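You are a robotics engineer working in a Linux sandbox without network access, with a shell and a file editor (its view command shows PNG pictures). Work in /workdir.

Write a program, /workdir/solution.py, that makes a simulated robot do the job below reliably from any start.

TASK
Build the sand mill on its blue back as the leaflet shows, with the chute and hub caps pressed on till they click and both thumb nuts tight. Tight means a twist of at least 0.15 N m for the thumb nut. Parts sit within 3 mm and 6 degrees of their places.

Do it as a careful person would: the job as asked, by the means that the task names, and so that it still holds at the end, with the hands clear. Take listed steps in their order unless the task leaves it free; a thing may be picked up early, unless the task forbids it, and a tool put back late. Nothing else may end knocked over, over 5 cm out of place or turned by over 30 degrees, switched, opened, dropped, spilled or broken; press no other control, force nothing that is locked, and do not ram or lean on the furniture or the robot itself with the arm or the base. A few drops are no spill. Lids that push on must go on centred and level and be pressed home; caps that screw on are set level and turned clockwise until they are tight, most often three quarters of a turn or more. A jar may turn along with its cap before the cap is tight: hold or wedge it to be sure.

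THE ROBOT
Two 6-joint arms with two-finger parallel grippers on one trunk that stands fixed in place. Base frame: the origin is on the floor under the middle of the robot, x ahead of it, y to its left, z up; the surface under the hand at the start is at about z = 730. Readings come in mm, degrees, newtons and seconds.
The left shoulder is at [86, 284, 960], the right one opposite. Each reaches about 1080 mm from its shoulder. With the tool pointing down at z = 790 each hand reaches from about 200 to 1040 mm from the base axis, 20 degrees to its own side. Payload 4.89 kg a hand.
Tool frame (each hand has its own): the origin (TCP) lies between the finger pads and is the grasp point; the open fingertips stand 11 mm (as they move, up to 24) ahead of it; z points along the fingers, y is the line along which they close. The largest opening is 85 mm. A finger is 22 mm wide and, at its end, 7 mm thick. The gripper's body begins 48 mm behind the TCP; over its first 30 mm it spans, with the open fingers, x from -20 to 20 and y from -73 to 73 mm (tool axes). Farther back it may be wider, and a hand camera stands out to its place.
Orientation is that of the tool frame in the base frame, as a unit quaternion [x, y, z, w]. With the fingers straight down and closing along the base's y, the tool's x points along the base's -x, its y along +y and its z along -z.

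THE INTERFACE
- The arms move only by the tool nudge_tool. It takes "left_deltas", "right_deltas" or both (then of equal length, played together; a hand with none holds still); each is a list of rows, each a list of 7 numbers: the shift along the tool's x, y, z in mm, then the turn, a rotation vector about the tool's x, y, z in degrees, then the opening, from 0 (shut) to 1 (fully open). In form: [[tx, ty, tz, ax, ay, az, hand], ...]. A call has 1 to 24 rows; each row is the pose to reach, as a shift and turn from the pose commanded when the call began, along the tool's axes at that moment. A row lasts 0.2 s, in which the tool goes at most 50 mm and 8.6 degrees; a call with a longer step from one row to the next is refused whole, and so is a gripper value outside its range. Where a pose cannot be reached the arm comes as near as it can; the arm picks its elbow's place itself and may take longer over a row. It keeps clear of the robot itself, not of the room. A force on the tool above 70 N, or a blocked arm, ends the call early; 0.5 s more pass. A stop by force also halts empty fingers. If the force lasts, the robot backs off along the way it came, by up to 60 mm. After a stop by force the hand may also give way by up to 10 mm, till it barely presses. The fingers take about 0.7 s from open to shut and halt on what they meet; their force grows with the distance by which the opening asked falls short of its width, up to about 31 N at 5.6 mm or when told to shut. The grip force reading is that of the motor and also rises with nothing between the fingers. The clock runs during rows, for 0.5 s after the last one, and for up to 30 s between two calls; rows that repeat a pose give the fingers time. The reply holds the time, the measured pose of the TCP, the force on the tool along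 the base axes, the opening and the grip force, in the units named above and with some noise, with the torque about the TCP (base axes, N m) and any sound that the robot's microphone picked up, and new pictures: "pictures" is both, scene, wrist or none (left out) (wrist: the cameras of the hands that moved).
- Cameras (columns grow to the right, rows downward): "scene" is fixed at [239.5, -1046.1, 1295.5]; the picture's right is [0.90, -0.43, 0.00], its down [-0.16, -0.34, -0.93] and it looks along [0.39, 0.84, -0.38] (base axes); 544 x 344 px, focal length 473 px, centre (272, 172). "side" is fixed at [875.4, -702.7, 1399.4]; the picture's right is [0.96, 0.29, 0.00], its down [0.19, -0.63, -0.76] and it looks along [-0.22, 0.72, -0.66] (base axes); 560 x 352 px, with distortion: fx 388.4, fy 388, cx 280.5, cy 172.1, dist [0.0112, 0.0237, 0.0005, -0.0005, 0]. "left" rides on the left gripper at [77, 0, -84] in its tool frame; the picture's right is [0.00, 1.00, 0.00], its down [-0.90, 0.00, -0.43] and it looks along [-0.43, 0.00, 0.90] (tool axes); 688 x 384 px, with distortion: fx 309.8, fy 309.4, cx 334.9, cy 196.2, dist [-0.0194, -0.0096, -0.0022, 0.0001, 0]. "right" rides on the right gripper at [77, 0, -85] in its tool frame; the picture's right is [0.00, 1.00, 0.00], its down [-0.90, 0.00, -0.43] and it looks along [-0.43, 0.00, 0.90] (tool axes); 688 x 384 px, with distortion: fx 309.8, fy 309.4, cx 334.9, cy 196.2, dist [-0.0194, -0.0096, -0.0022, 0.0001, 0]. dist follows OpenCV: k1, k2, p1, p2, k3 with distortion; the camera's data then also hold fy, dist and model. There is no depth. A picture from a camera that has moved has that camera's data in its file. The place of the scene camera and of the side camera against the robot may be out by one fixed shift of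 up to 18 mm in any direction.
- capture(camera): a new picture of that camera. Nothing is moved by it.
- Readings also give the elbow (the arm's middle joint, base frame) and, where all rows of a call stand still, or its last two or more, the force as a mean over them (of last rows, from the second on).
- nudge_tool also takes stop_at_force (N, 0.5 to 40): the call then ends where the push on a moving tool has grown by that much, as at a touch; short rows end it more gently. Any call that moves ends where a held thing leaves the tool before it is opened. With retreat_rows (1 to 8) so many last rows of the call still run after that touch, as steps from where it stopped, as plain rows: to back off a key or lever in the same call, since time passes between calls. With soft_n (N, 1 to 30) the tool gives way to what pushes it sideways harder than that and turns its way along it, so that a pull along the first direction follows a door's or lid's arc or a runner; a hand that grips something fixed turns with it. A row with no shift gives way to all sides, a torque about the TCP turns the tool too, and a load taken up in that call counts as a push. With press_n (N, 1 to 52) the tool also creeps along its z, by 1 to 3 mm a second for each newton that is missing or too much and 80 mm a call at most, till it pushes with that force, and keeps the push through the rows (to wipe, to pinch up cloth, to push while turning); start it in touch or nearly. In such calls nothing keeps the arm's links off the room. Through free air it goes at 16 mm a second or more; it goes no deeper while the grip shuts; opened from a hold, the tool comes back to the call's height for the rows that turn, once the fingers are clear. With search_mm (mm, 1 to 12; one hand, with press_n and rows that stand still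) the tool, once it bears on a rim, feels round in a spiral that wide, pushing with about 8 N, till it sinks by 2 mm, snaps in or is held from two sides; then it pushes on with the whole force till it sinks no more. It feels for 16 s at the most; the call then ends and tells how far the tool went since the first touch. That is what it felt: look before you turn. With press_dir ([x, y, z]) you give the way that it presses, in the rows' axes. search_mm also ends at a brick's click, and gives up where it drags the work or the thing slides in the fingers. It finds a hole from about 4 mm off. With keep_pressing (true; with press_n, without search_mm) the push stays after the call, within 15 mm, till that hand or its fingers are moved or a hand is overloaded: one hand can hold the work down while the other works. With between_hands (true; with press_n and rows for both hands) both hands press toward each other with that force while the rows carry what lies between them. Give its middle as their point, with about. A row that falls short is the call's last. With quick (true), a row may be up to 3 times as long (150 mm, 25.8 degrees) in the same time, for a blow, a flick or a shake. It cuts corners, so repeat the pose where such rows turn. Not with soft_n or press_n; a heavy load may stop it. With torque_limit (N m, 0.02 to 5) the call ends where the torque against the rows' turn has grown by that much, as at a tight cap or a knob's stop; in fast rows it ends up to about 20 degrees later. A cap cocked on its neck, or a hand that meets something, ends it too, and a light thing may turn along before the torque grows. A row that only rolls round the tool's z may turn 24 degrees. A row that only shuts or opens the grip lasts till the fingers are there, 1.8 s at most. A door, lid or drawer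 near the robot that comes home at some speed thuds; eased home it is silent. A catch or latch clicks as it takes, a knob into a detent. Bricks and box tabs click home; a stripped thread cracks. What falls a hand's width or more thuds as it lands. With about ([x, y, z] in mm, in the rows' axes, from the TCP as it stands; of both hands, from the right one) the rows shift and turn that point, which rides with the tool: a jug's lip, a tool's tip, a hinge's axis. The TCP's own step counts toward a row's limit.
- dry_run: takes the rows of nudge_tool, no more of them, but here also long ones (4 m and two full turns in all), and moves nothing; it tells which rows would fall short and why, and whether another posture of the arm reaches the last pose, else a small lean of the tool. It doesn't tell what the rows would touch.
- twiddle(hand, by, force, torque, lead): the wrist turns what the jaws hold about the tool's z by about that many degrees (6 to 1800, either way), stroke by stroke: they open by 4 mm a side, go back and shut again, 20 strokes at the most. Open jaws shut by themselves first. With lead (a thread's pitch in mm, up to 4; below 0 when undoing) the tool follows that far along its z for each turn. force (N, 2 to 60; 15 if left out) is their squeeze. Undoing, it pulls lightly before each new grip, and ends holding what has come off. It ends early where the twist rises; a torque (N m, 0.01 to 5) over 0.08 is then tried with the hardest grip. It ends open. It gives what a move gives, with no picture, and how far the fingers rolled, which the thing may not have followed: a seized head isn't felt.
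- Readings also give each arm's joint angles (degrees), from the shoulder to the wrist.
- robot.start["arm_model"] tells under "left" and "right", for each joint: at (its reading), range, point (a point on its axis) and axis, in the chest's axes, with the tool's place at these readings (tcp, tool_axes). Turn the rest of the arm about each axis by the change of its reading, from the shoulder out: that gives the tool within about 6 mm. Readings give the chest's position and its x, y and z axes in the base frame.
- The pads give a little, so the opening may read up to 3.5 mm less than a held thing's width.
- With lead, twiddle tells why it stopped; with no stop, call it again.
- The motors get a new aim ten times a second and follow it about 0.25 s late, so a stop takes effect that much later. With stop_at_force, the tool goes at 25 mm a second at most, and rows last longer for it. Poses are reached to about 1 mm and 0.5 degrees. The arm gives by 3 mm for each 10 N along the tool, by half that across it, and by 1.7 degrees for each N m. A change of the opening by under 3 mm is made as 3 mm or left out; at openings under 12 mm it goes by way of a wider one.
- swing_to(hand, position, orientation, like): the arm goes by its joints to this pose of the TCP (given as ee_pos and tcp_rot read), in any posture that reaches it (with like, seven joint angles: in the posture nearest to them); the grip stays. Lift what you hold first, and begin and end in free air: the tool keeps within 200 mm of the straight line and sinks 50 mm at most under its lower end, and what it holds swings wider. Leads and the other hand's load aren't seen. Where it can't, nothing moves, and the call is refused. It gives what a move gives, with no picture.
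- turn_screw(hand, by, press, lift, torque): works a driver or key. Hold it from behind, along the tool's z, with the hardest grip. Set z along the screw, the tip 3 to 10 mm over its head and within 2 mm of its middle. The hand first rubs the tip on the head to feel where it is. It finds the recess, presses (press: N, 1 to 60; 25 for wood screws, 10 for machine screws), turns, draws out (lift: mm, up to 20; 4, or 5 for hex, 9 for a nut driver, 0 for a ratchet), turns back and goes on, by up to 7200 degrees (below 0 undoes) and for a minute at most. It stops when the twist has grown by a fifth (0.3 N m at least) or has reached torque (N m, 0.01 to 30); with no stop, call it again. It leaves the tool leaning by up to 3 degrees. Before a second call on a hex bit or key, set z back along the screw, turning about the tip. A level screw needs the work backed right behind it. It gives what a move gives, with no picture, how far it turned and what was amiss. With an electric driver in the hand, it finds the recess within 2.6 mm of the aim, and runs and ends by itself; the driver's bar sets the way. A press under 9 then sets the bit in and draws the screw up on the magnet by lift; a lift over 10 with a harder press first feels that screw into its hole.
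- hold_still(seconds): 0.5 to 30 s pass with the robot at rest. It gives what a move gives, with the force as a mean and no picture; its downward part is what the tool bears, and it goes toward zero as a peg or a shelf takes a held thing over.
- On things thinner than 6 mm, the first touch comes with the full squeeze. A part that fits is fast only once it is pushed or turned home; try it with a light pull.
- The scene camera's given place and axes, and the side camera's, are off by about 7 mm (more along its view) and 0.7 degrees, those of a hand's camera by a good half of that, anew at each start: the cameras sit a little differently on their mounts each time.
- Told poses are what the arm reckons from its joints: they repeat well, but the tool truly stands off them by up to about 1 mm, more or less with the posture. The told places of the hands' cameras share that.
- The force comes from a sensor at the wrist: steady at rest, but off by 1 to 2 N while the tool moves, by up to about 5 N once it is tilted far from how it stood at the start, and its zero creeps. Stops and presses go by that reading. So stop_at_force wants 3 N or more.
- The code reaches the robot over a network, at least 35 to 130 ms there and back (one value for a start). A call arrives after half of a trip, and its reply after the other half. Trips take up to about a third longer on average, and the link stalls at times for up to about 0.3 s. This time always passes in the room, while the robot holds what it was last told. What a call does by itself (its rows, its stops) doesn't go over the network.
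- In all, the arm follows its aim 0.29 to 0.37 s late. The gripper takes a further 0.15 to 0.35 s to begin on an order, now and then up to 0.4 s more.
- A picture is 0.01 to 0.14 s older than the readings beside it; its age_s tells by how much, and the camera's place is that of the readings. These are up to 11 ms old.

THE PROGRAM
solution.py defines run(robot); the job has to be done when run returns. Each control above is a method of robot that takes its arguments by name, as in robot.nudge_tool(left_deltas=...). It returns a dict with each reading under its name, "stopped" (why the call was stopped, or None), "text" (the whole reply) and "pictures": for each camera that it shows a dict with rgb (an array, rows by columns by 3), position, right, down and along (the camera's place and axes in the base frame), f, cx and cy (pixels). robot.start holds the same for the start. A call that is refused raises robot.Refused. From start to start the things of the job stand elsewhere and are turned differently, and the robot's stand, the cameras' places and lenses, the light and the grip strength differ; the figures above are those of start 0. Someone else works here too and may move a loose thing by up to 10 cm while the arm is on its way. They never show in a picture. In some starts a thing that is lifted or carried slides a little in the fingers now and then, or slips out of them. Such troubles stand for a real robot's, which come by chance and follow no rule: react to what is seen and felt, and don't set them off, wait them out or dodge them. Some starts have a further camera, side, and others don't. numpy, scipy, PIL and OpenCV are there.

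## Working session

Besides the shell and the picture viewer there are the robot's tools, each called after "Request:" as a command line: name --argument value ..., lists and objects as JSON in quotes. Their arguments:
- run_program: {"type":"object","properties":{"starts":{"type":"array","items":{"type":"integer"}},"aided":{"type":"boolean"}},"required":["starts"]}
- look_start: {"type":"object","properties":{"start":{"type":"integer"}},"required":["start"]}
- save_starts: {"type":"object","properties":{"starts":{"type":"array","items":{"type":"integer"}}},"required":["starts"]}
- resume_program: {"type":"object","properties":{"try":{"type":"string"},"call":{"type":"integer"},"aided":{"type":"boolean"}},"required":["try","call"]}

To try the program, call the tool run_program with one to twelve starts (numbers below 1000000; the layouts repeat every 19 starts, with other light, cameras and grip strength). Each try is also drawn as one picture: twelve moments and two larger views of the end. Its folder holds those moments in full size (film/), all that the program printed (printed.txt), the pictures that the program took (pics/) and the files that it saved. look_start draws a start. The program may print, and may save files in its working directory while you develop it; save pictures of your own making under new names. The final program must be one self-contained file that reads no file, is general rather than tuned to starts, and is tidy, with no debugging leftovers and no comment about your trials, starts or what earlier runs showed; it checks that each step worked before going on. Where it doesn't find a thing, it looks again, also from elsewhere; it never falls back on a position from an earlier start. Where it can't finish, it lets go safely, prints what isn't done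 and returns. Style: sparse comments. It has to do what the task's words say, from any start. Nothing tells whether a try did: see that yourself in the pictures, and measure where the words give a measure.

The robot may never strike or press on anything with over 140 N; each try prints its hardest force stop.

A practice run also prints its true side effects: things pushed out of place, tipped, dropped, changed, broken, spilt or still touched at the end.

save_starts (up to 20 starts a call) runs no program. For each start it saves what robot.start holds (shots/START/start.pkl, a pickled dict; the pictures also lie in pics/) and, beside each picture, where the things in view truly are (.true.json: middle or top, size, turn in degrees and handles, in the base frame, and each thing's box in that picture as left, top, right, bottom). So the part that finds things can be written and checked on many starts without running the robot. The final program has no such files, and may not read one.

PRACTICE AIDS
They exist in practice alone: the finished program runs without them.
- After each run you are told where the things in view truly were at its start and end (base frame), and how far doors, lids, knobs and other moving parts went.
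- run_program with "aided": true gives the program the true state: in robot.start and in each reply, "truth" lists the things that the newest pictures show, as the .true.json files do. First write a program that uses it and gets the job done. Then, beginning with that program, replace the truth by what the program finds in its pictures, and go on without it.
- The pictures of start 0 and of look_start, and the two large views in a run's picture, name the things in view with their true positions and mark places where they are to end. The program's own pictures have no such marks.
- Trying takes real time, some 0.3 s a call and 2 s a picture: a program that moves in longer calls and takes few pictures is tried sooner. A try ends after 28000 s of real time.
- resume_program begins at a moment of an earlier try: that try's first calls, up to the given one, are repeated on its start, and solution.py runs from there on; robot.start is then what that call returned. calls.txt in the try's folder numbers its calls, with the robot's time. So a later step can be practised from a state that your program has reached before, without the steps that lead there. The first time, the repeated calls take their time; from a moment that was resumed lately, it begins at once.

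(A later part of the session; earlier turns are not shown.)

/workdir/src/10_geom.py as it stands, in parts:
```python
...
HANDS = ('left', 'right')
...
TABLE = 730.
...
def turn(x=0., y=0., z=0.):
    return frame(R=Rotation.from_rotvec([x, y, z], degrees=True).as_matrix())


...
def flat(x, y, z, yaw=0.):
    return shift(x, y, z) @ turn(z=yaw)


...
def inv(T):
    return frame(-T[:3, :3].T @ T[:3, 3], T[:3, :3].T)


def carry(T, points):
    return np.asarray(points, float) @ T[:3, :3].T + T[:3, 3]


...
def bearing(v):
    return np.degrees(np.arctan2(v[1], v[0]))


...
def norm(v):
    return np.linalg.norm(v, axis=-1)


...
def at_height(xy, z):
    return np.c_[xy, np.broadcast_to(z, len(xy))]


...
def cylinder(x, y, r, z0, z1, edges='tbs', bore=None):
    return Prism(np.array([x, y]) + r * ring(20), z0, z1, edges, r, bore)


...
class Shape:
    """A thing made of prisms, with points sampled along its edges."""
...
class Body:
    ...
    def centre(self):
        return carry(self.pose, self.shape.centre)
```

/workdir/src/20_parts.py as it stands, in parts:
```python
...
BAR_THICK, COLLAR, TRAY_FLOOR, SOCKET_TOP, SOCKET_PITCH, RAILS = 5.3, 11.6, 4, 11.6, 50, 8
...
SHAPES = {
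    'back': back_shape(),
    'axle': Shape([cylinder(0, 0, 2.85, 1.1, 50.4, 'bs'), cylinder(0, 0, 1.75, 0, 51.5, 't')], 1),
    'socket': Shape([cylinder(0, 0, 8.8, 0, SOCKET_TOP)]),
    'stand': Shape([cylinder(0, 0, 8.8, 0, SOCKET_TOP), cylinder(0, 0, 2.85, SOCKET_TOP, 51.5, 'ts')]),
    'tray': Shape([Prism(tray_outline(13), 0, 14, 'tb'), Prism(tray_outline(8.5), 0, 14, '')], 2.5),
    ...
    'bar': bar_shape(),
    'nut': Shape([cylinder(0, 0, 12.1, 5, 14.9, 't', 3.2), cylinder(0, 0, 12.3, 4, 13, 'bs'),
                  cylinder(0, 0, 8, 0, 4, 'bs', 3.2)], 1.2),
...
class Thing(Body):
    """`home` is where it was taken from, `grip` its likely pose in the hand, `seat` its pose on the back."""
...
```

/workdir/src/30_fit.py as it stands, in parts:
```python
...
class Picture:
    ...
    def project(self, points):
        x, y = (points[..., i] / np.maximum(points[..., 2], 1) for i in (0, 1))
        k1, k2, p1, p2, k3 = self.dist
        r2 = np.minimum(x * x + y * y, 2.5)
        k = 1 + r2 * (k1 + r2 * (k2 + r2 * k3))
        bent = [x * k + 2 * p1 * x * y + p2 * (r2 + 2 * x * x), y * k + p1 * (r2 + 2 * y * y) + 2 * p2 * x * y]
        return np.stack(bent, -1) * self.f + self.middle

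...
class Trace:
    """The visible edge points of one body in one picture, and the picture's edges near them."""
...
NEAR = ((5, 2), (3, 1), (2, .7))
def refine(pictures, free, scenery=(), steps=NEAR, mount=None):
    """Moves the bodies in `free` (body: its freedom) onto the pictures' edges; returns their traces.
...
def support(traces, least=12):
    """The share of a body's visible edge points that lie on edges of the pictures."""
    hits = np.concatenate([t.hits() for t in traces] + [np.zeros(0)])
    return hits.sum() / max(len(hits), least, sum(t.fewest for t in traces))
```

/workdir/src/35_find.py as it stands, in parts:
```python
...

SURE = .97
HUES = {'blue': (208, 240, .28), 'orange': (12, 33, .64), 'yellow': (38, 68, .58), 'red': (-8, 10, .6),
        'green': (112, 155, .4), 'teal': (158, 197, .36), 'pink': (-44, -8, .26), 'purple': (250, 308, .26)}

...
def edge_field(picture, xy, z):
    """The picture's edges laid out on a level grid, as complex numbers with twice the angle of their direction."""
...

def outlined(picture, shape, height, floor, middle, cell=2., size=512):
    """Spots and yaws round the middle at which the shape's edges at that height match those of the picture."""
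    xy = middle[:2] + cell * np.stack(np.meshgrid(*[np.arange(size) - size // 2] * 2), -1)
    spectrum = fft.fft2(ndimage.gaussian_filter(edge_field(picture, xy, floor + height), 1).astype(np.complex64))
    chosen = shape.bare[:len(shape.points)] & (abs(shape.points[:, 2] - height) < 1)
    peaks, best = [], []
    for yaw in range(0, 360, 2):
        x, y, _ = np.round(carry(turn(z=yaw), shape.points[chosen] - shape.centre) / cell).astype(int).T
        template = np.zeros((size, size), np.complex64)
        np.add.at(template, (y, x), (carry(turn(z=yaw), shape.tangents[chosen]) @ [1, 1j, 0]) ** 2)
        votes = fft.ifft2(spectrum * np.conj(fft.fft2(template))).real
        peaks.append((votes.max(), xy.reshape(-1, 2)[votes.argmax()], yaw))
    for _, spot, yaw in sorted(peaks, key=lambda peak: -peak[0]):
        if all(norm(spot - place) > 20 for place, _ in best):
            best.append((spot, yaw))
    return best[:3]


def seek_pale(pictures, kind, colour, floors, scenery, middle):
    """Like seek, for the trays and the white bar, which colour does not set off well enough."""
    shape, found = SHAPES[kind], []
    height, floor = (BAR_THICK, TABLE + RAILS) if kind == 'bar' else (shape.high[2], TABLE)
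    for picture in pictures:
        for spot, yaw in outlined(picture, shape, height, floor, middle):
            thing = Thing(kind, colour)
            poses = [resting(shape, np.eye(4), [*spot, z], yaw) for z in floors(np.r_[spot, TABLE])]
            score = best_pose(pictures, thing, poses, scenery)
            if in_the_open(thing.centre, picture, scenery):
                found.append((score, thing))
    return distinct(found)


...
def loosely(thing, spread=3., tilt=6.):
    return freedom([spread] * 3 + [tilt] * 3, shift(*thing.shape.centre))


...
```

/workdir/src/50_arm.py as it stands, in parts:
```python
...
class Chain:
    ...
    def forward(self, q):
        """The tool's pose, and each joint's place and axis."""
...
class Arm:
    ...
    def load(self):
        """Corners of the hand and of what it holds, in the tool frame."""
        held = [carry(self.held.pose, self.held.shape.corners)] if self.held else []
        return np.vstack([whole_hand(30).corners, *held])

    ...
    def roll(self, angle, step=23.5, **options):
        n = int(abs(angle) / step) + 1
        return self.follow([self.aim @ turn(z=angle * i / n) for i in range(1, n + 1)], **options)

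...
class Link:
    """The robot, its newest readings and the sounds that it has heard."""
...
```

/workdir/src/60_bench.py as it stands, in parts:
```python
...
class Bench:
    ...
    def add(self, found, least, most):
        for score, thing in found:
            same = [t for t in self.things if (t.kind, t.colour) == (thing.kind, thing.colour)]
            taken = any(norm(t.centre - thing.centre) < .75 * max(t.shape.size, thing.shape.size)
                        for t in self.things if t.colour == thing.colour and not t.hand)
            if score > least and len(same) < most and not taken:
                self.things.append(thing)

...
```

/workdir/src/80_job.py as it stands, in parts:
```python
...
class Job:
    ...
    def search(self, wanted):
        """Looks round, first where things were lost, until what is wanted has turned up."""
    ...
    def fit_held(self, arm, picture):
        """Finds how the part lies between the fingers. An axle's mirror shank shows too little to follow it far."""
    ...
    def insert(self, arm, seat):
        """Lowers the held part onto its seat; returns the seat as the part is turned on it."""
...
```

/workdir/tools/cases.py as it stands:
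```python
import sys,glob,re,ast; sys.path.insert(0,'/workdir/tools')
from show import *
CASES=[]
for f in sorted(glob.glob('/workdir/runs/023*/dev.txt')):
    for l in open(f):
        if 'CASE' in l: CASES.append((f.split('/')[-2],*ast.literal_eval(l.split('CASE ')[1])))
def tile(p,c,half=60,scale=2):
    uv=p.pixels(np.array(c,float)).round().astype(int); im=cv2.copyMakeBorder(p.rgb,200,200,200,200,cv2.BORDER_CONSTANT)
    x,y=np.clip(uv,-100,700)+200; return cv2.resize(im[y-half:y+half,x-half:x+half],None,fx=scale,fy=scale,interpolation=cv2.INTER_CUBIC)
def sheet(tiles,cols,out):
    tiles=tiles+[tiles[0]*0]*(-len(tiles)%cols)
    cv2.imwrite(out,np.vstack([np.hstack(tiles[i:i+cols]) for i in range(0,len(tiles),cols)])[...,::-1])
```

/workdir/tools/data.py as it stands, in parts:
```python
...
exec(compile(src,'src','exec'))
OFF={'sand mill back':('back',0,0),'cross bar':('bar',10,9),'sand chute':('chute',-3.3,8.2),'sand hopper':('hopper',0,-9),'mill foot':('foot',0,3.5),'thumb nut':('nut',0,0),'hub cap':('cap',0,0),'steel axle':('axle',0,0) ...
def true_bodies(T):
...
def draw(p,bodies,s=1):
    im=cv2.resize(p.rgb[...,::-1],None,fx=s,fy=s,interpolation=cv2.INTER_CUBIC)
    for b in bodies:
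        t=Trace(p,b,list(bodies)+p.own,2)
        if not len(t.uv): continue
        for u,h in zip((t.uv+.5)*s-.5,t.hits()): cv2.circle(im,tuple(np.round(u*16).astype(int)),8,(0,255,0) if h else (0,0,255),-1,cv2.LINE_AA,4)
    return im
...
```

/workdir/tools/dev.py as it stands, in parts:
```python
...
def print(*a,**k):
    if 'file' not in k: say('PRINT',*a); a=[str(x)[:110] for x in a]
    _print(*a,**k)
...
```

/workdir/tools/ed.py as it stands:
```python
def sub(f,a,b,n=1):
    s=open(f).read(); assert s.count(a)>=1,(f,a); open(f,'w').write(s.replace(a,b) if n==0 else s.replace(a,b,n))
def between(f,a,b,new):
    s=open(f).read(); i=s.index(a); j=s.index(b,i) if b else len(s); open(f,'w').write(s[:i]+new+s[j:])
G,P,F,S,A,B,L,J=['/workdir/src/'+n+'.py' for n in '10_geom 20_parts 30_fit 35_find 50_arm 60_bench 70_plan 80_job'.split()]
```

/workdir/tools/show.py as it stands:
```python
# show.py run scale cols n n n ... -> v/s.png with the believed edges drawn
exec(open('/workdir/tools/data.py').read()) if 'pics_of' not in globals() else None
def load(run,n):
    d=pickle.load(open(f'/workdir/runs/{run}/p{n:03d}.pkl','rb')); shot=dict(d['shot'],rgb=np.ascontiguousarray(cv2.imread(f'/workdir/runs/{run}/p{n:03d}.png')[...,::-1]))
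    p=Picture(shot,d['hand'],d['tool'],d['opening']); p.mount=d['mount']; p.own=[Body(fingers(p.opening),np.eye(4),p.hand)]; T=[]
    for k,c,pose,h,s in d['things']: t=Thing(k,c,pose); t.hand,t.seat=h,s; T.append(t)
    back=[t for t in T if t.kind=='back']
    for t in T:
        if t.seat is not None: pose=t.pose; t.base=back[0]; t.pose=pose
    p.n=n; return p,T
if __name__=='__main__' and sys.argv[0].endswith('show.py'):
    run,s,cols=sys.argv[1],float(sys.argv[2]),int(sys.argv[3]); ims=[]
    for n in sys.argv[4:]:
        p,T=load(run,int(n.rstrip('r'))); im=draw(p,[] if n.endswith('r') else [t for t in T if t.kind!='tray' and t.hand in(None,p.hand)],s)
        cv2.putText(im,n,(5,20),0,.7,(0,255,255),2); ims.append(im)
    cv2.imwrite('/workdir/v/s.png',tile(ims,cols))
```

```bash
cd /workdir && cat > /tmp/b.py <<'E'
import sys,time,re,glob; sys.path.insert(0,'/workdir/tools')
from cases import *
def nut(h,r=12.3,rt=12.1): return Shape([cylinder(0, 0, rt, h+1, 14.9, 't', 3.2), cylinder(0, 0, r, h, 13, 'bs'),cylinder(0, 0, 8, 0, h, 'bs', 3.2)], 1.2)
poses=pickle.load(open('/tmp/loc.pkl','rb'))
D=[]
for i in (20,22,34,36,48,50):
    run,kind,col,n0,n1,spot,t=CASES[i]; D.append(([load(run,n)[0] for n in range(n0+1,n1+1)],poses[i],t['centre']))
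for h,r,rt in itertools.product((3,4,5),(12.3,12.6),(12.1,12.4)):
    SHAPES['nut']=nut(h,r,rt); o=[]
    for P_,pose,c in D:
        th=Thing('nut','yellow',pose); tr=refine(P_,{th:loosely(th)},[],NEAR)[th]; o.append((support(tr),th.centre[2]-c[2]))
    print(h,r,rt,np.array(o).T.round(2).tolist())
H=[]
for f in sorted(glob.glob('/workdir/runs/0[12]*/dev.txt')):
    if f<'/workdir/runs/019' or '022' in f or '023' in f: continue
    cur=[]
    for l in list(open(f))+['STEP']:
        if 'reach_for' in l or 'STEP' in l:
            if len(cur)>2: H.append((f.split('/')[-2],[c[0] for c in cur[:3]],np.mean([c[1] for c in cur[:6]],0)))
            cur=[]
        m=re.search(r'~inhand p(\d+) thumb nut \[(.*?)\]',l)
        if m: cur.append((int(m[1]),np.array(m[2].split(),float)))
H=[(r,[load(r,n) for n in ns],t) for r,ns,t in H]
old=Shape([cylinder(0, 0, 12.1, 0, 14.9, 't', 3.2), cylinder(0, 0, 12.3, 0, 13, 'bs')], 1.2)
class A: pass
for name,sh in (('old',old),(3,nut(3)),(4,nut(4)),(5,nut(5)),('4w',nut(4,12.6,12.4))):
    SHAPES['nut']=sh; o=[]
    for r,L,t in H:
        part=Thing('nut','yellow',[x for x in L[0][1] if x.hand][0].pose); part.hand=L[0][0].hand; part.grip=part.pose
        for p,things in L[:2]:
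            arm=A(); arm.held=part; arm.opening=p.opening; arm.pose=p.tool; j=A(); j.bench=A(); j.bench.scenery=[]
            Job.fit_held(j,arm,p)
        o.append(np.r_[t-part.centre,support([Trace(p,part,p.own,2)])])
    print(name,*np.round(o,1)[:,[0,2,3]])
E
python3 /tmp/b.py
```

```text
3 12.3 12.1 [[0.86, 0.8, 0.82, 0.74, 0.8, 0.86], [1.39, 0.97, 1.32, 1.06, 0.19, 0.46]]
3 12.3 12.4 [[0.89, 0.77, 0.78, 0.78, 0.8, 0.91], [1.33, 1.0, 1.43, 1.26, 0.29, 0.43]]
3 12.6 12.1 [[0.82, 0.83, 0.8, 0.76, 0.85, 0.74], [1.39, 0.89, 1.32, 1.02, 0.06, 0.46]]
3 12.6 12.4 [[0.87, 0.79, 0.79, 0.8, 0.81, 0.84], [1.35, 0.9, 1.38, 1.22, 0.15, 0.45]]
4 12.3 12.1 [[0.88, 0.83, 0.83, 0.8, 0.82, 0.89], [1.26, 1.39, 1.67, 1.09, 0.79, 0.44]]
4 12.3 12.4 [[0.93, 0.82, 0.81, 0.86, 0.83, 0.92], [1.22, 1.41, 1.72, 1.31, 0.82, 0.4]]
4 12.6 12.1 [[0.88, 0.85, 0.87, 0.81, 0.85, 0.81], [1.4, 1.27, 1.59, 1.14, 0.72, 0.48]]
4 12.6 12.4 [[0.92, 0.83, 0.85, 0.85, 0.83, 0.89], [1.32, 1.29, 1.63, 1.33, 0.73, 0.43]]
5 12.3 12.1 [[0.85, 0.82, 0.86, 0.79, 0.84, 0.91], [1.1, 1.74, 2.05, 1.02, 1.16, 0.37]]
5 12.3 12.4 [[0.92, 0.82, 0.85, 0.82, 0.83, 0.91], [1.02, 1.8, 2.18, 1.21, 1.18, 0.33]]
5 12.6 12.1 [[0.88, 0.86, 0.9, 0.83, 0.85, 0.84], [1.2, 1.7, 1.96, 0.98, 1.08, 0.42]]
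5 12.6 12.4 [[0.93, 0.83, 0.89, 0.88, 0.85, 0.89], [1.17, 1.72, 2.1, 1.15, 1.12, 0.37]]
old [-0.6 -0.8  0.5] [-4.1  3.2  0.7] [-2.5  1.9  0.7] [-0.  -0.7  0.7] [-0.4 -0.4  0.7] [ 0.7 -0.8  0.5] [0.2 0.6 0.6] [ 1.8 -1.6  0.6] [ 0.7 -0.5  0.7] [ 1.4 -0.9  0.7] [ 1.1 -0.   0.6]
3 [-0.2 -1.2  0.7] [-4.1  3.2  0.7] [-2.2  1.6  0.7] [ 0.2 -1.   0.8] [-0.1 -0.7  0.8] [ 0.8 -0.8  0.7] [ 0.8 -0.1  0.7] [ 1.6 -1.5  0.7] [ 0.9 -0.7  0.8] [ 1.4 -0.9  0.8] [ 1.4 -0.3  0.7]
4 [-0.8 -1.   0.7] [-3.8  2.9  0.7] [-2.4  1.8  0.8] [-0.4 -0.3  0.8] [-0.5 -0.3  0.8] [ 0.4 -0.5  0.6] [0.6 0.1 0.8] [ 1.1 -1.1  0.7] [ 0.3 -0.1  0.8] [ 0.9 -0.5  0.7] [0.8 0.2 0.7]
5 [-1.3 -0.6  0.6] [-4.1  3.2  0.8] [-2.9  2.2  0.9] [-0.7 -0.   0.8] [-0.8  0.   0.7] [ 0.5 -0.6  0.5] [0.1 0.6 0.7] [ 1.7 -1.5  0.6] [ 0.3 -0.2  0.7] [ 1.  -0.6  0.6] [0.5 0.5 0.7]
4w [-0.6 -0.9  0.7] [-3.9  2.9  0.7] [-2.1  1.3  0.8] [-0.  -1.   0.9] [-0.2 -0.9  0.8] [ 0.7 -0.9  0.7] [ 0.7 -0.   0.8] [ 1.4 -1.6  0.8] [ 0.7 -0.8  0.9] [ 1.3 -1.2  0.9] [ 1.5 -0.7  0.8]
```

```bash
cd /workdir && grep -v "fit \|~true" runs/019_start60/dev.txt | sed -n '/STEP 10/,$p' | cut -c1-170 | head -50
```

```text
[262 t407 r620] STEP 10 nut yellow
[262 t407 r621]  plan l nut 0.8 lean 0 head 54/1 0.4s
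[262 t407 r621]  plan l nut 0.6 lean 0 head 42/1 0.0s
[262 t407 r621] inspect l nut[812.6 165.3 734.   -6.4] [812.6 165.3 761.4 -26.6]
[264 t411 r626]  = True
[264 t411 r626]  plan l nut 0.6 lean 0 head 42/1 0.1s
[264 t411 r626] reach_for l nut[812.4 165.9 734.   -6.4] [812.4 165.9 761.4 -26.6] 38
[268 t418 r634]  = True
[273 t427 r648]   ~inhand p80 thumb nut [-0.6 -0.4 19.1] tilt 5 believed [ 0.  -0.  19.9] 0
[273 t427 r648]  held p80 [ 4.2  0.2 -5.3  0.3  4.9 -0.1] s0.72/132 l0.70 w26.8
[276 t430 r655]   ~inhand p81 thumb nut [-1.   0.2 19.1] tilt 7 believed [ 4.2  0.2 14.7] 0
[276 t430 r655]  held p81 [ 0.1 -0.1 -0.   0.4 -0.1 -0.2] s0.67/132 l0.68 w26.8
[279 t433 r665]   ~inhand p82 thumb nut [-0.6  0.3 18.2] tilt 2 believed [ 4.2  0.1 14.6] 0
[279 t433 r665]  held p82 [-0.7 -0.1 -0.1  0.   1.6 -0.1] s0.73/132 l0.67 w26.0
[282 t436 r672]   ~inhand p83 thumb nut [-0.9  0.7 18.3] tilt 4 believed [ 3.5 -0.  14.5] 0
[282 t436 r672]  held p83 [ 0.1 -0.  -0.   0.2  0.4 -0.1] s0.68/132 l0.68 w26.0
[285 t439 r681]   ~inhand p84 thumb nut [-0.9  0.7 18.3] tilt 4 believed [ 3.6 -0.1 14.5] 0
[285 t439 r681]  held p84 [-0.1 -0.  -0.   0.2  0.4 -0.1] s0.73/131 l0.67 w26.0
[288 t441 r686]   ~inhand p85 thumb nut [-1.2  0.7 18.2] tilt 4 believed [ 3.5 -0.1 14.4] 0
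[288 t441 r687]  held p85 [-0.  -0.   0.   0.1  0.1 -0.1] s0.66/130 l0.67 w26.0
[291 t444 r697]   ~inhand p86 thumb nut [-0.8 -0.1 18.2] tilt 4 believed [ 3.5 -0.1 14.5] 0
[291 t444 r697]  held p86 [-0.  -0.   0.   0.1  0.  -0. ] s0.67/130 l0.67 w26.0
[294 t447 r704]   ~inhand p87 thumb nut [-0.6  0.2 18.1] tilt 4 believed [ 3.4 -0.1 14.5] 0
[294 t447 r704]  held p87 [ 0.  0.  0.  0.  0. -0.] s0.71/130 l0.67 w26.0
[297 t450 r713]   ~inhand p88 thumb nut [-0.7  0.4 18.2] tilt 4 believed [ 3.4 -0.1 14.5] 0
[297 t450 r713]  held p88 [-0.   0.  -0.   0.  -0.1 -0. ] s0.75/130 l0.67 w26.0
[300 t452 r719]   ~inhand p89 thumb nut [-0.8  0.  18.1] tilt 3 believed [ 3.4 -0.1 14.5] 0
[300 t452 r719]  held p89 [ 0.  -0.  -0.   0.1  0.1 -0.1] s0.71/129 l0.67 w26.0
[303 t454 r727]   ~inhand p90 thumb nut [-1.4 -0.2 18.4] tilt 4 believed [ 3.5 -0.1 14.5] 0
[303 t454 r727]  held p90 [ 0.1  0.  -0.1  0.   0.  -0. ] s0.71/129 l0.67 w26.0
[306 t457 r734]   ~inhand p91 thumb nut [-1.  -0.3 18.7] tilt 4 believed [ 3.5 -0.1 14.4] 0
[306 t457 r735]  held p91 [ 0.   0.  -0.  -0.   0.1  0. ] s0.65/130 l0.67 w26.0
[309 t460 r743]   ~inhand p92 thumb nut [-1.6  0.5 18.6] tilt 4 believed [ 3.5 -0.1 14.4] 0
[309 t460 r743]  held p92 [-0.  -0.   0.1  0.   0.  -0. ] s0.72/129 l0.67 w26.0
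[312 t463 r750]   ~inhand p93 thumb nut [-1.4 -0.1 18.6] tilt 4 believed [ 3.5 -0.1 14.5] 0
[312 t463 r750]  held p93 [-0.1 -0.   0.1 -0.  -0.1  0. ] s0.68/129 l0.67 w26.0
[315 t466 r760]   ~inhand p94 thumb nut [-0.3 -0.1 18.1] tilt 3 believed [ 3.4 -0.1 14.6] 0
[315 t466 r760]  held p94 [-0.1 -0.   0.1  0.1  0.3 -0.1] s0.67/128 l0.68 w26.0
[318 t468 r769]   ~inhand p95 thumb nut [-0.6  0.5 18.4] tilt 4 believed [ 3.3 -0.1 14.6] 0
[318 t468 r770]  held p95 [-0.1 -0.   0.1  0.1 -0.  -0.1] s0.70/126 l0.67 w26.0
[320 t470 r773]   ~inhand p96 thumb nut [-1.3  0.5 18.4] tilt 3 believed [ 3.1 -0.2 14.8] 0
[320 t470 r774]  held p96 [-0.   0.   0.  -0.   0.1  0. ] s0.70/129 l0.68 w26.0
[323 t473 r783]   ~inhand p97 thumb nut [-1.5  0.6 18.4] tilt 4 believed [ 3.1 -0.1 14.8] 0
[323 t473 r783]  held p97 [ 0.  -0.  -0.   0.1 -0.1 -0.1] s0.71/126 l0.67 w26.0
[324 t475 r786] PRINT Trying again: the nut did not go onto its seat.
[324 t475 r786] recover False
[328 t479 r792] STEP 10 nut yellow
[330 t480 r795]   ~inhand p98 thumb nut [-0.5  0.3 18.4] tilt 3 believed [ 3.1 -0.2 14.8] 0
[330 t480 r795]  held p98 [-0.   0.1  0.2 -0.2  0.3  0.2] s0.70/130 l0.71 w26.0
[333 t483 r802]   ~inhand p99 thumb nut [-1.   0.2 18.2] tilt 4 believed [ 3.1 -0.1 15. ] 0
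```

```bash
cd /workdir && cat > /tmp/b.py <<'E'
import sys,time,re,glob; sys.path.insert(0,'/workdir/tools')
from cases import *
class A: pass
T=[]
for r,n in (('019_start60',80),('019_start60',81),('024_start90',82),('024_start89',105)):
    p,things=load(r,n); part=Thing('nut','yellow',[x for x in load(r,n-(n==81))[1] if x.hand][0].pose); part.hand=p.hand; part.grip=part.pose
    print(r,p.mount[:3,3],part.centre,support([Trace(p,part,p.own,2)]))
    uv=p.project(carry(inv(p.mount),part.centre)).astype(int)*4; crop=lambda im:im[uv[1]-190:uv[1]+190,uv[0]-190:uv[0]+190,::-1]
    T.append(crop(draw(p,[part],4)))
    arm=A(); arm.held=part; arm.opening=p.opening; arm.pose=p.tool; j=A(); j.bench=A(); j.bench.scenery=[]
    Job.fit_held(j,arm,p); print(part.centre,support([Trace(p,part,p.own,2)]))
    T.append(crop(draw(p,[part],4)))
sheet(T,4,'/workdir/v/c1.png')
E
python3 /tmp/b.py
```

```text
019_start60 [ 79.74  -0.66 -87.67] [ 0.   -0.   19.93] 0.5238095238095238
[-0.21  0.25 19.56] 0.6666666666666666
019_start60 [ 79.74  -0.66 -87.67] [ 0.   -0.   19.93] 0.5079365079365079
[-0.13  0.3  19.59] 0.7222222222222222
024_start90 [ 73.88   0.64 -84.22] [ 0.    0.   19.93] 0.14018691588785046
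[-0.88 -0.09 18.27] 0.75
024_start89 [ 78.66  -0.34 -83.57] [ 0.    0.   19.93] 0.248
[-0.55 -0.06 18.95] 0.712
```

View /workdir/v/c1.png

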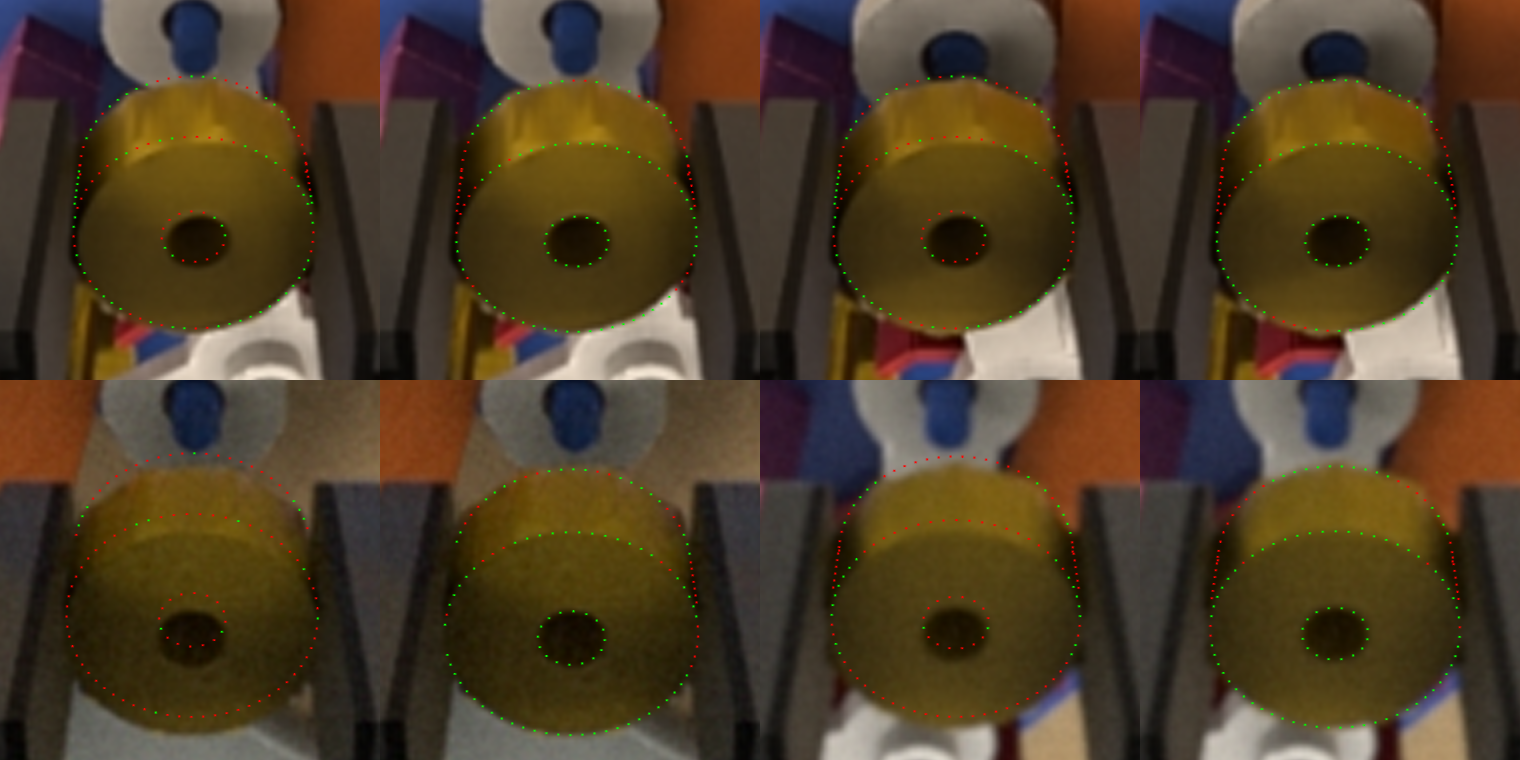

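```bash
cd /workdir && cat > /tmp/e.py <<'E'
exec(open('/workdir/tools/ed.py').read())
sub(P,"5, 14.9, 't', 3.2)","5, 14.9, 't', 3)"); sub(P,"'bs', 3.2)","'bs', 3)")
between(S,"def outlined(","def seek_pale(",'''def stencil(kind):
    """The grid's cell, and points of a flat pattern with the edges that should run through them."""
    if kind == 'axle':
        xy = np.array(list(itertools.product(range(-37, 38), range(-6, 7))))
        return 1, at_height(xy, 0), np.where((abs(xy) < [26, 4]).all(1), 1, -.8)
    shape = SHAPES[kind]
    chosen = shape.bare[:len(shape.points)] & (abs(shape.points[:, 2] - OUTLINE[kind]) < 1)
    return 2, shape.points[chosen] - shape.centre, (shape.tangents[chosen] @ [1, 1j, 0]) ** 2


def outlined(pictures, kind, floor, middle, size=512):
    """The best spots and yaws round the middle at which the outline of that kind matches the pictures' edges."""
    cell, points, edges = stencil(kind)
    xy = middle[:2] + cell * np.stack(np.meshgrid(*[np.arange(size) - size // 2] * 2), -1)
    field = sum(edge_field(picture, xy, floor + OUTLINE[kind]) for picture in pictures)
    spectrum, peaks, best = fft.fft2(ndimage.gaussian_filter(field, 1).astype(np.complex64)), [], []
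    for yaw in range(0, 360 if kind == 'bar' else 180, 2):
        x, y, _ = np.round(carry(turn(z=yaw), points) / cell).astype(int).T
        template = np.zeros((size, size), np.complex64)
        np.add.at(template, (y, x), edges * np.exp(2j * np.radians(yaw)))
        votes = fft.ifft2(spectrum * np.conj(fft.fft2(template))).real
        peaks.append((votes.max(), xy.reshape(-1, 2)[votes.argmax()], yaw))
    for v, spot, yaw in sorted(peaks, key=lambda peak: -peak[0]):
        if all(norm(spot - place) > 20 for place, _,_ in best):
            best.append((spot, yaw,v))
    return best[:4]


''')
sub(S,"""    height, floor = (BAR_THICK, TABLE + RAILS) if kind == 'bar' else (shape.high[2], TABLE)
""","")
sub(S,"outlined(picture, shape, height, floor, middle):","outlined([picture], kind, TABLE + RAILS * (kind == 'bar'), middle)[:3]:")
sub(S,"SURE = .97\n","SURE = .97\nOUTLINE = {'tray': 14, 'bar': BAR_THICK, 'axle': 3}  # how high the telling edges of a lying thing are\n")
E
python3 /tmp/e.py && cat > /tmp/a.py <<'E'
import sys,time; sys.path.insert(0,'/workdir/tools')
from cases import *
for i,(run,kind,col,n0,n1,spot,t) in enumerate(CASES):
    if kind not in('axle','bar'): continue
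    t0=time.time(); w,things=load(run,n0); c=np.array(t['centre'])
    P_=[load(run,n)[0] for n in range(n0+1,n1+1)]
    f=lambda o:' '.join(f'{norm(s-c[:2]):.0f}:{v:.0f}' for s,y,v in o)
    print(i,kind,c[2],t['tilt'],'wide',f(outlined([w],kind,TABLE+3+8*(kind=='bar'),np.array(spot),384)),*['| '+f(outlined(P_,kind,TABLE+h+8*(kind=='bar'),c+[3,3,0],128 if kind=='axle' else 256)[:2]) for h in (0,4,8)],f'{time.time()-t0:.0f}s',flush=True)
E
python3 /tmp/a.py
```

```text
1 axle 733.0 90 wide 210:330 190:225 178:206 182:202 | 1:502 45:377 | 1:442 44:348 | 48:314 38:287 1s
3 axle 733.0 90 wide 201:339 179:235 191:226 175:224 | 35:423 39:391 | 36:385 69:362 | 37:351 69:342 1s
5 axle 733.0 90 wide 199:266 185:231 176:212 217:202 | 2:548 33:466 | 2:529 32:427 | 2:373 34:358 1s
7 bar 749.0 4 wide 2:333 326:177 97:177 47:166 | 1:616 97:339 | 1:680 97:414 | 1:703 97:409 1s
14 axle 738.0 79 wide 2:224 222:222 141:212 175:201 | 35:586 53:537 | 35:568 1:472 | 1:442 36:422 1s
16 axle 737.0 90 wide 121:274 120:274 100:245 184:235 | 2:413 59:324 | 1:503 71:431 | 58:472 0:438 1s
18 axle 737.0 90 wide 154:299 173:277 88:277 135:275 | 3:546 48:443 | 1:653 46:563 | 0:600 44:482 1s
21 bar 746.0 7 wide 2:316 96:170 305:167 94:159 | 1:613 98:360 | 1:666 95:371 | 1:632 67:340 1s
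28 axle 738.0 90 wide 231:254 147:234 181:212 124:209 | 49:415 3:397 | 1:525 30:412 | 0:579 30:393 1s
30 axle 737.0 90 wide 215:294 131:266 131:243 177:234 | 4:499 81:458 | 2:568 81:457 | 3:606 34:413 1s
32 axle 737.0 90 wide 218:284 212:254 253:254 183:248 | 43:455 3:403 | 1:459 42:432 | 0:427 34:370 1s
35 bar 748.0 13 wide 3:286 50:183 103:176 95:165 | 3:509 96:303 | 1:624 96:320 | 1:647 97:371 1s
42 axle 736.0 82 wide 2:265 132:254 182:239 165:218 | 33:683 1:586 | 0:723 34:623 | 0:647 34:472 1s
44 axle 738.0 90 wide 139:299 124:243 215:242 123:238 | 73:525 53:470 | 0:459 72:407 | 1:510 36:347 1s
46 axle 738.0 90 wide 166:298 204:267 206:251 89:238 | 51:431 1:418 | 0:520 49:476 | 0:573 48:544 1s
49 bar 750.0 1 wide 3:312 43:149 100:148 94:125 | 1:458 44:267 | 1:568 44:291 | 1:669 45:336 1s
```

```bash
cd /workdir && cat > /tmp/e.py <<'E'
exec(open('/workdir/tools/ed.py').read())
between(S,"def stencil(","def seek_pale(",'''def grid(size):
    return np.stack(np.meshgrid(*[np.arange(size) - size // 2] * 2), -1)


def apart(peaks, most):
    """The spots and yaws of the highest peaks (votes, spot, yaw) that lie apart."""
    best = []
    for v, spot, yaw in sorted(peaks, key=lambda peak: -peak[0]):
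        if all(norm(spot - place) > 20 for place, *_ in best):
            best.append((spot, yaw, v))
    return best[:most]


def outlined(pictures, shape, height, floor, middle, cell=2., size=512):
    """Spots and yaws round the middle at which the shape's edges at that height match those of the pictures."""
    xy = middle[:2] + cell * grid(size)
    field = sum(edge_field(picture, xy, floor + height) for picture in pictures)
    spectrum, peaks = fft.fft2(ndimage.gaussian_filter(field, 1).astype(np.complex64)), []
    chosen = shape.bare[:len(shape.points)] & (abs(shape.points[:, 2] - height) < 1)
    for yaw in range(0, 360, 2):
        x, y, _ = np.round(carry(turn(z=yaw), shape.points[chosen] - shape.centre) / cell).astype(int).T
        template = np.zeros((size, size), np.complex64)
        np.add.at(template, (y, x), (carry(turn(z=yaw), shape.tangents[chosen]) @ [1, 1j, 0]) ** 2)
        votes = fft.ifft2(spectrum * np.conj(fft.fft2(template))).real
        peaks.append((votes.max(), xy.reshape(-1, 2)[votes.argmax()], yaw))
    return apart(peaks, 3)


def rods(pictures, heights, middle, size):
    """Spots and yaws of short bands of parallel edges, such as a lying axle makes."""
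    peaks = []
    for z, yaw in itertools.product(heights, range(0, 180, 4)):
        xy = middle[:2] + grid(size) @ turn(z=yaw)[:2, :2].T
        along = np.mean([np.maximum(edge_field(picture, xy, z).real, 0) for picture in pictures], 0)
        pieces = cv2.blur(along, (12, 7))
        band = [np.roll(pieces, k, 1) for k in (-18, -6, 6, 18)]
        ends, sides = [np.roll(pieces, k, 1) for k in (-34, 34)], [np.roll(np.mean(band, 0), k, 0) for k in (-9, 9)]
        votes = (np.mean(band, 0) + np.min(band, 0) - np.sum(ends, 0) - np.mean(sides, 0))[15:-15, 35:-35]
        peaks.append((votes.max(), np.r_[xy[15:-15, 35:-35].reshape(-1, 2)[votes.argmax()], z], yaw))
    return apart(peaks, 4)


''')
sub(S,"""    for picture in pictures:
        for spot, yaw in outlined([picture], kind, TABLE + RAILS * (kind == 'bar'), middle)[:3]:""","""    height, floor = (BAR_THICK, TABLE + RAILS) if kind == 'bar' else (shape.high[2], TABLE)
    for picture in pictures:
        for spot, yaw in outlined([picture], shape, height, floor, middle):""")
between(S,"OUTLINE =","HUES =","")
E
python3 /tmp/e.py && cat > /tmp/a.py <<'E'
import sys,time; sys.path.insert(0,'/workdir/tools')
from cases import *
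for i,(run,kind,col,n0,n1,spot,t) in enumerate(CASES):
    if kind not in('axle',): continue
    t0=time.time(); w,things=load(run,n0); c=np.array(t['centre'])
    P_=[load(run,n)[0] for n in range(n0+1,n1+1)]
    f=lambda o:' '.join(f'{norm(s[:2]-c[:2]):.0f}:{v:.2f}' for s,y,v in o)
    o=rods(P_,TABLE+np.array([3,7,11]),c+[3,3,0],110)
    print(i,kind,c[2],t['tilt'],'wide',f(rods([w],[TABLE+6],np.array(spot),384)),'|',f(o),o[0][0][2],f'{time.time()-t0:.0f}s',flush=True)
E
python3 /tmp/a.py
```

```text
1 axle 733.0 90 wide 2:1.29 178:1.23 184:1.02 209:0.93 | 2:1.26 40:0.48 39:0.25 48:0.18 733.0 5s
3 axle 733.0 90 wide 202:1.44 151:1.05 159:0.93 11:0.92 | 0:1.02 37:0.80 24:0.43 28:0.37 733.0 5s
5 axle 733.0 90 wide 2:1.21 61:1.01 206:1.00 190:0.96 | 1:1.21 24:0.47 32:0.30 33:0.24 733.0 5s
14 axle 738.0 79 wide 3:1.53 152:1.09 88:1.00 154:1.00 | 1:1.04 49:0.49 23:0.40 20:0.27 737.0 5s
16 axle 737.0 90 wide 121:1.35 144:1.17 119:1.14 54:1.09 | 0:1.17 47:0.36 33:0.09 24:0.09 737.0 5s
18 axle 737.0 90 wide 108:1.38 2:1.30 155:1.30 89:1.20 | 45:1.30 1:1.24 37:0.55 35:0.49 737.0 5s
28 axle 738.0 90 wide 2:1.58 122:1.20 146:1.18 145:1.18 | 0:1.45 33:0.61 42:0.37 19:0.26 741.0 5s
30 axle 737.0 90 wide 171:1.35 0:1.34 159:1.13 174:1.10 | 0:1.15 35:0.69 41:0.30 36:0.26 737.0 5s
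32 axle 737.0 90 wide 156:1.22 1:1.17 182:1.08 40:0.98 | 1:1.21 38:0.43 47:0.34 43:0.10 733.0 5s
42 axle 736.0 82 wide 1:1.52 164:1.12 201:1.05 184:1.00 | 2:1.20 31:0.52 34:0.42 25:0.41 737.0 5s
44 axle 738.0 90 wide 140:1.49 0:1.32 123:1.26 177:1.20 | 0:1.38 21:0.32 20:0.22 37:0.07 737.0 5s
46 axle 738.0 90 wide 2:1.61 50:1.43 88:1.30 185:1.21 | 1:1.46 28:0.45 41:0.27 23:0.19 741.0 5s
```

```bash
cd /workdir && cat > /tmp/b.py <<'E'
import re,glob,numpy as np,collections
D=collections.defaultdict(list)
for f in sorted(glob.glob('/workdir/runs/02[0-4]*/calls_dev.txt')):
    prev=None
    for l in open(f):
        m=re.search(r'^(\d+) \S+ (\w) (\d+)r \[(.*?)\] (.*?)-> \[(.*?)\] F\[(.*?)\] T.* w([\d.]+)',l)
        if not m: continue
        row=np.array(m[4].split(),float); z=eval(m[6])[2]; F=eval(m[7])[2]; w=float(m[8])
        if prev and m[3]=='3' and not row.any() and prev[2]>15 and z<800: D[round(w/3)*3].append((round(prev[0]),round(z-prev[0],1),round(F-prev[1],1)))
        prev=z,F,w
for k in sorted(D): print(k,len(D[k]),np.median(D[k],0),D[k][:14])
E
python3 /tmp/b.py
```

```text
0 2 [766.    3.6   5.4] [(766, 3.7, 5.9), (766, 3.5, 4.9)]
6 73 [789.   0.   0.] [(788, 0.0, 0.4), (789, 0.1, -0.1), (788, 0.1, -0.3), (781, 0.0, -0.3), (789, 0.0, 0.4), (789, 0.0, -0.1), (789, 0.1, 0.3), (777, -0.1, 0.1), (777, -0.1, 0.2), (789, 0.1, 0.3), (789, 0.0, 0.4), (789, 0.0, 0.1), (781, 0.0, -0.4), (789, 0.1, 0.1)]
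15 47 [767.   0.   0.] [(761, 0.1, 0.5), (775, 0.0, 0.4), (767, -0.5, 0.0), (761, 0.2, 0.1), (771, 0.0, 0.1), (767, 0.1, 0.3), (775, 0.0, -0.2), (761, 0.0, -0.3), (775, 0.0, -0.1), (766, 0.0, 0.1), (761, 0.0, 0.0), (775, 0.0, 0.0), (767, 0.0, 0.2), (761, 0.0, 0.0)]
21 21 [764.   0.   0.] [(766, 0.0, -0.1), (764, 0.4, 0.4), (767, 0.0, -0.1), (760, 0.0, 0.0), (760, 0.1, 0.1), (763, 0.0, 0.1), (764, 0.2, 0.3), (765, 0.0, -0.5), (764, 0.0, -0.2), (764, 0.0, 0.1), (765, 0.0, -0.1), (760, 0.0, -0.1), (760, 0.1, -0.1), (764, 0.0, 0.3)]
24 6 [7.61e+02 0.00e+00 1.00e-01] [(758, 0.1, 0.3), (762, 0.0, -0.4), (764, 0.2, 1.1), (761, 0.0, 0.2), (761, 0.0, -0.3), (761, 0.0, 0.0)]
27 12 [7.61e+02 0.00e+00 5.00e-02] [(761, 0.0, -0.4), (762, 0.0, 0.1), (762, 0.0, 0.0), (761, 0.1, 0.2), (762, 0.3, 0.2), (761, 0.0, -0.2), (761, 0.0, -0.2), (762, 0.0, 0.1), (761, 0.1, -0.3), (761, 0.0, 0.1), (761, 0.0, -0.3), (757, 0.0, 0.2)]
51 52 [7.67e+02 2.00e-01 0.00e+00] [(768, 0.4, -0.6), (767, 0.2, -0.4), (768, 0.1, 0.3), (767, 0.4, -0.4), (768, 0.5, 2.3), (767, 0.0, -0.1), (767, 0.2, 0.4), (768, 0.2, -0.4), (767, 0.2, 0.2), (767, 0.1, 0.2), (767, 0.2, -0.1), (768, 0.3, 2.4), (767, 0.2, 0.0), (767, 0.3, -0.1)]
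75 16 [7.68e+02 4.00e-01 1.00e-01] [(765, 0.4, 0.2), (769, 0.5, -0.2), (769, 0.6, 2.5), (768, 0.4, -0.1), (769, 0.3, -0.3), (768, 0.5, 0.1), (769, 0.4, 2.2), (768, 0.9, -0.1), (768, 0.4, 0.4), (769, 0.3, 0.0), (768, 0.4, 0.3), (765, 0.3, 0.1), (769, 0.5, 2.5), (765, 0.2, -0.2)]
78 3 [7.65e+02 5.00e-01 2.60e+00] [(764, 0.4, 2.6), (769, 0.5, 3.2), (765, 0.5, 2.5)]
```

```bash
cd /workdir && cat > /tmp/b.py <<'E'
import sys; sys.path.insert(0,'/workdir/tools')
from cases import *
st=pickle.load(open('/workdir/shots/0/start.pkl','rb'))
class R: start=st
for h in HANDS:
    a=Arm(Link(R),h); T,p,ax=a.chain.forward(a.joints); print(h,T[:3,3],a.chain.range.tolist()); print(np.c_[p,ax].round(1))
for s in range(19):
    T=things(s); b=[t for t in T if t['name']=='sand mill back'][0]; o=inv(flat(*b['centre'][:2],730,bearing(b['centre'])))
    print(s,np.round(b['centre'][:2]),[(t['name'][:14],*carry(o,t['centre'])[:2].round().astype(int).tolist(),*np.round(t.get('size',[])).astype(int).tolist()) for t in T if t['name'] not in OFF and 'paddle' not in t['name'] and 'centre' in t and t['centre'][2]>725 and norm(np.subtract(t['centre'],b['centre']))<800])
E
python3 /tmp/b.py | cut -c1-330
```

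```text
left [ 654.22  395.58 1037.98] [[-170.0, 170.0], [-95.0, 112.0], [2.0, 164.0], [-66.0, 273.0], [-170.0, 170.0], [-175.0, 175.0]]
[[  60.2  420.   960.1    0.     0.    -1. ]
 [  85.8  284.4  960.1   -0.2    1.     0. ]
 [ 158.3  431.3 1373.5   -0.2    1.    -0. ]
 [ 532.4  501.9 1280.     0.2   -1.    -0. ]
 [ 555.9  377.1 1280.     1.     0.2    0. ]
 [ 654.2  395.6 1180.1   -0.     0.     1. ]]
right [ 725.43 -300.26  973.97] [[-170.0, 170.0], [-95.0, 112.0], [2.0, 164.0], [-66.0, 273.0], [-170.0, 170.0], [-175.0, 175.0]]
[[  59.8 -420.   960.1    0.     0.     1. ]
 [  62.8 -282.   960.1    0.     1.     0. ]
 [ 250.9 -417.1 1339.8    0.     1.     0. ]
 [ 622.7 -425.1 1216.1   -0.    -1.    -0. ]
 [ 625.4 -298.1 1216.1   -1.     0.    -0. ]
 [ 725.4 -300.2 1116.1    0.    -0.    -1. ]]
0 [760.  83.] []
1 [732. 129.] []
2 [741.  20.] []
3 [592. 550.] []
4 [823.  50.] [('hopper tray', -40, -273, 260, 280, 14)]
5 [787.  55.] []
6 [769.  95.] []
7 [907. 136.] []
8 [900. 147.] []
9 [749.  53.] []
10 [825. -21.] []
11 [744. -26.] []
12 [919.  71.] []
13 [950. -38.] []
14 [806. -37.] []
15 [819. -17.] []
16 [833.  56.] []
17 [862.  86.] []
18 [799.  45.] []
```

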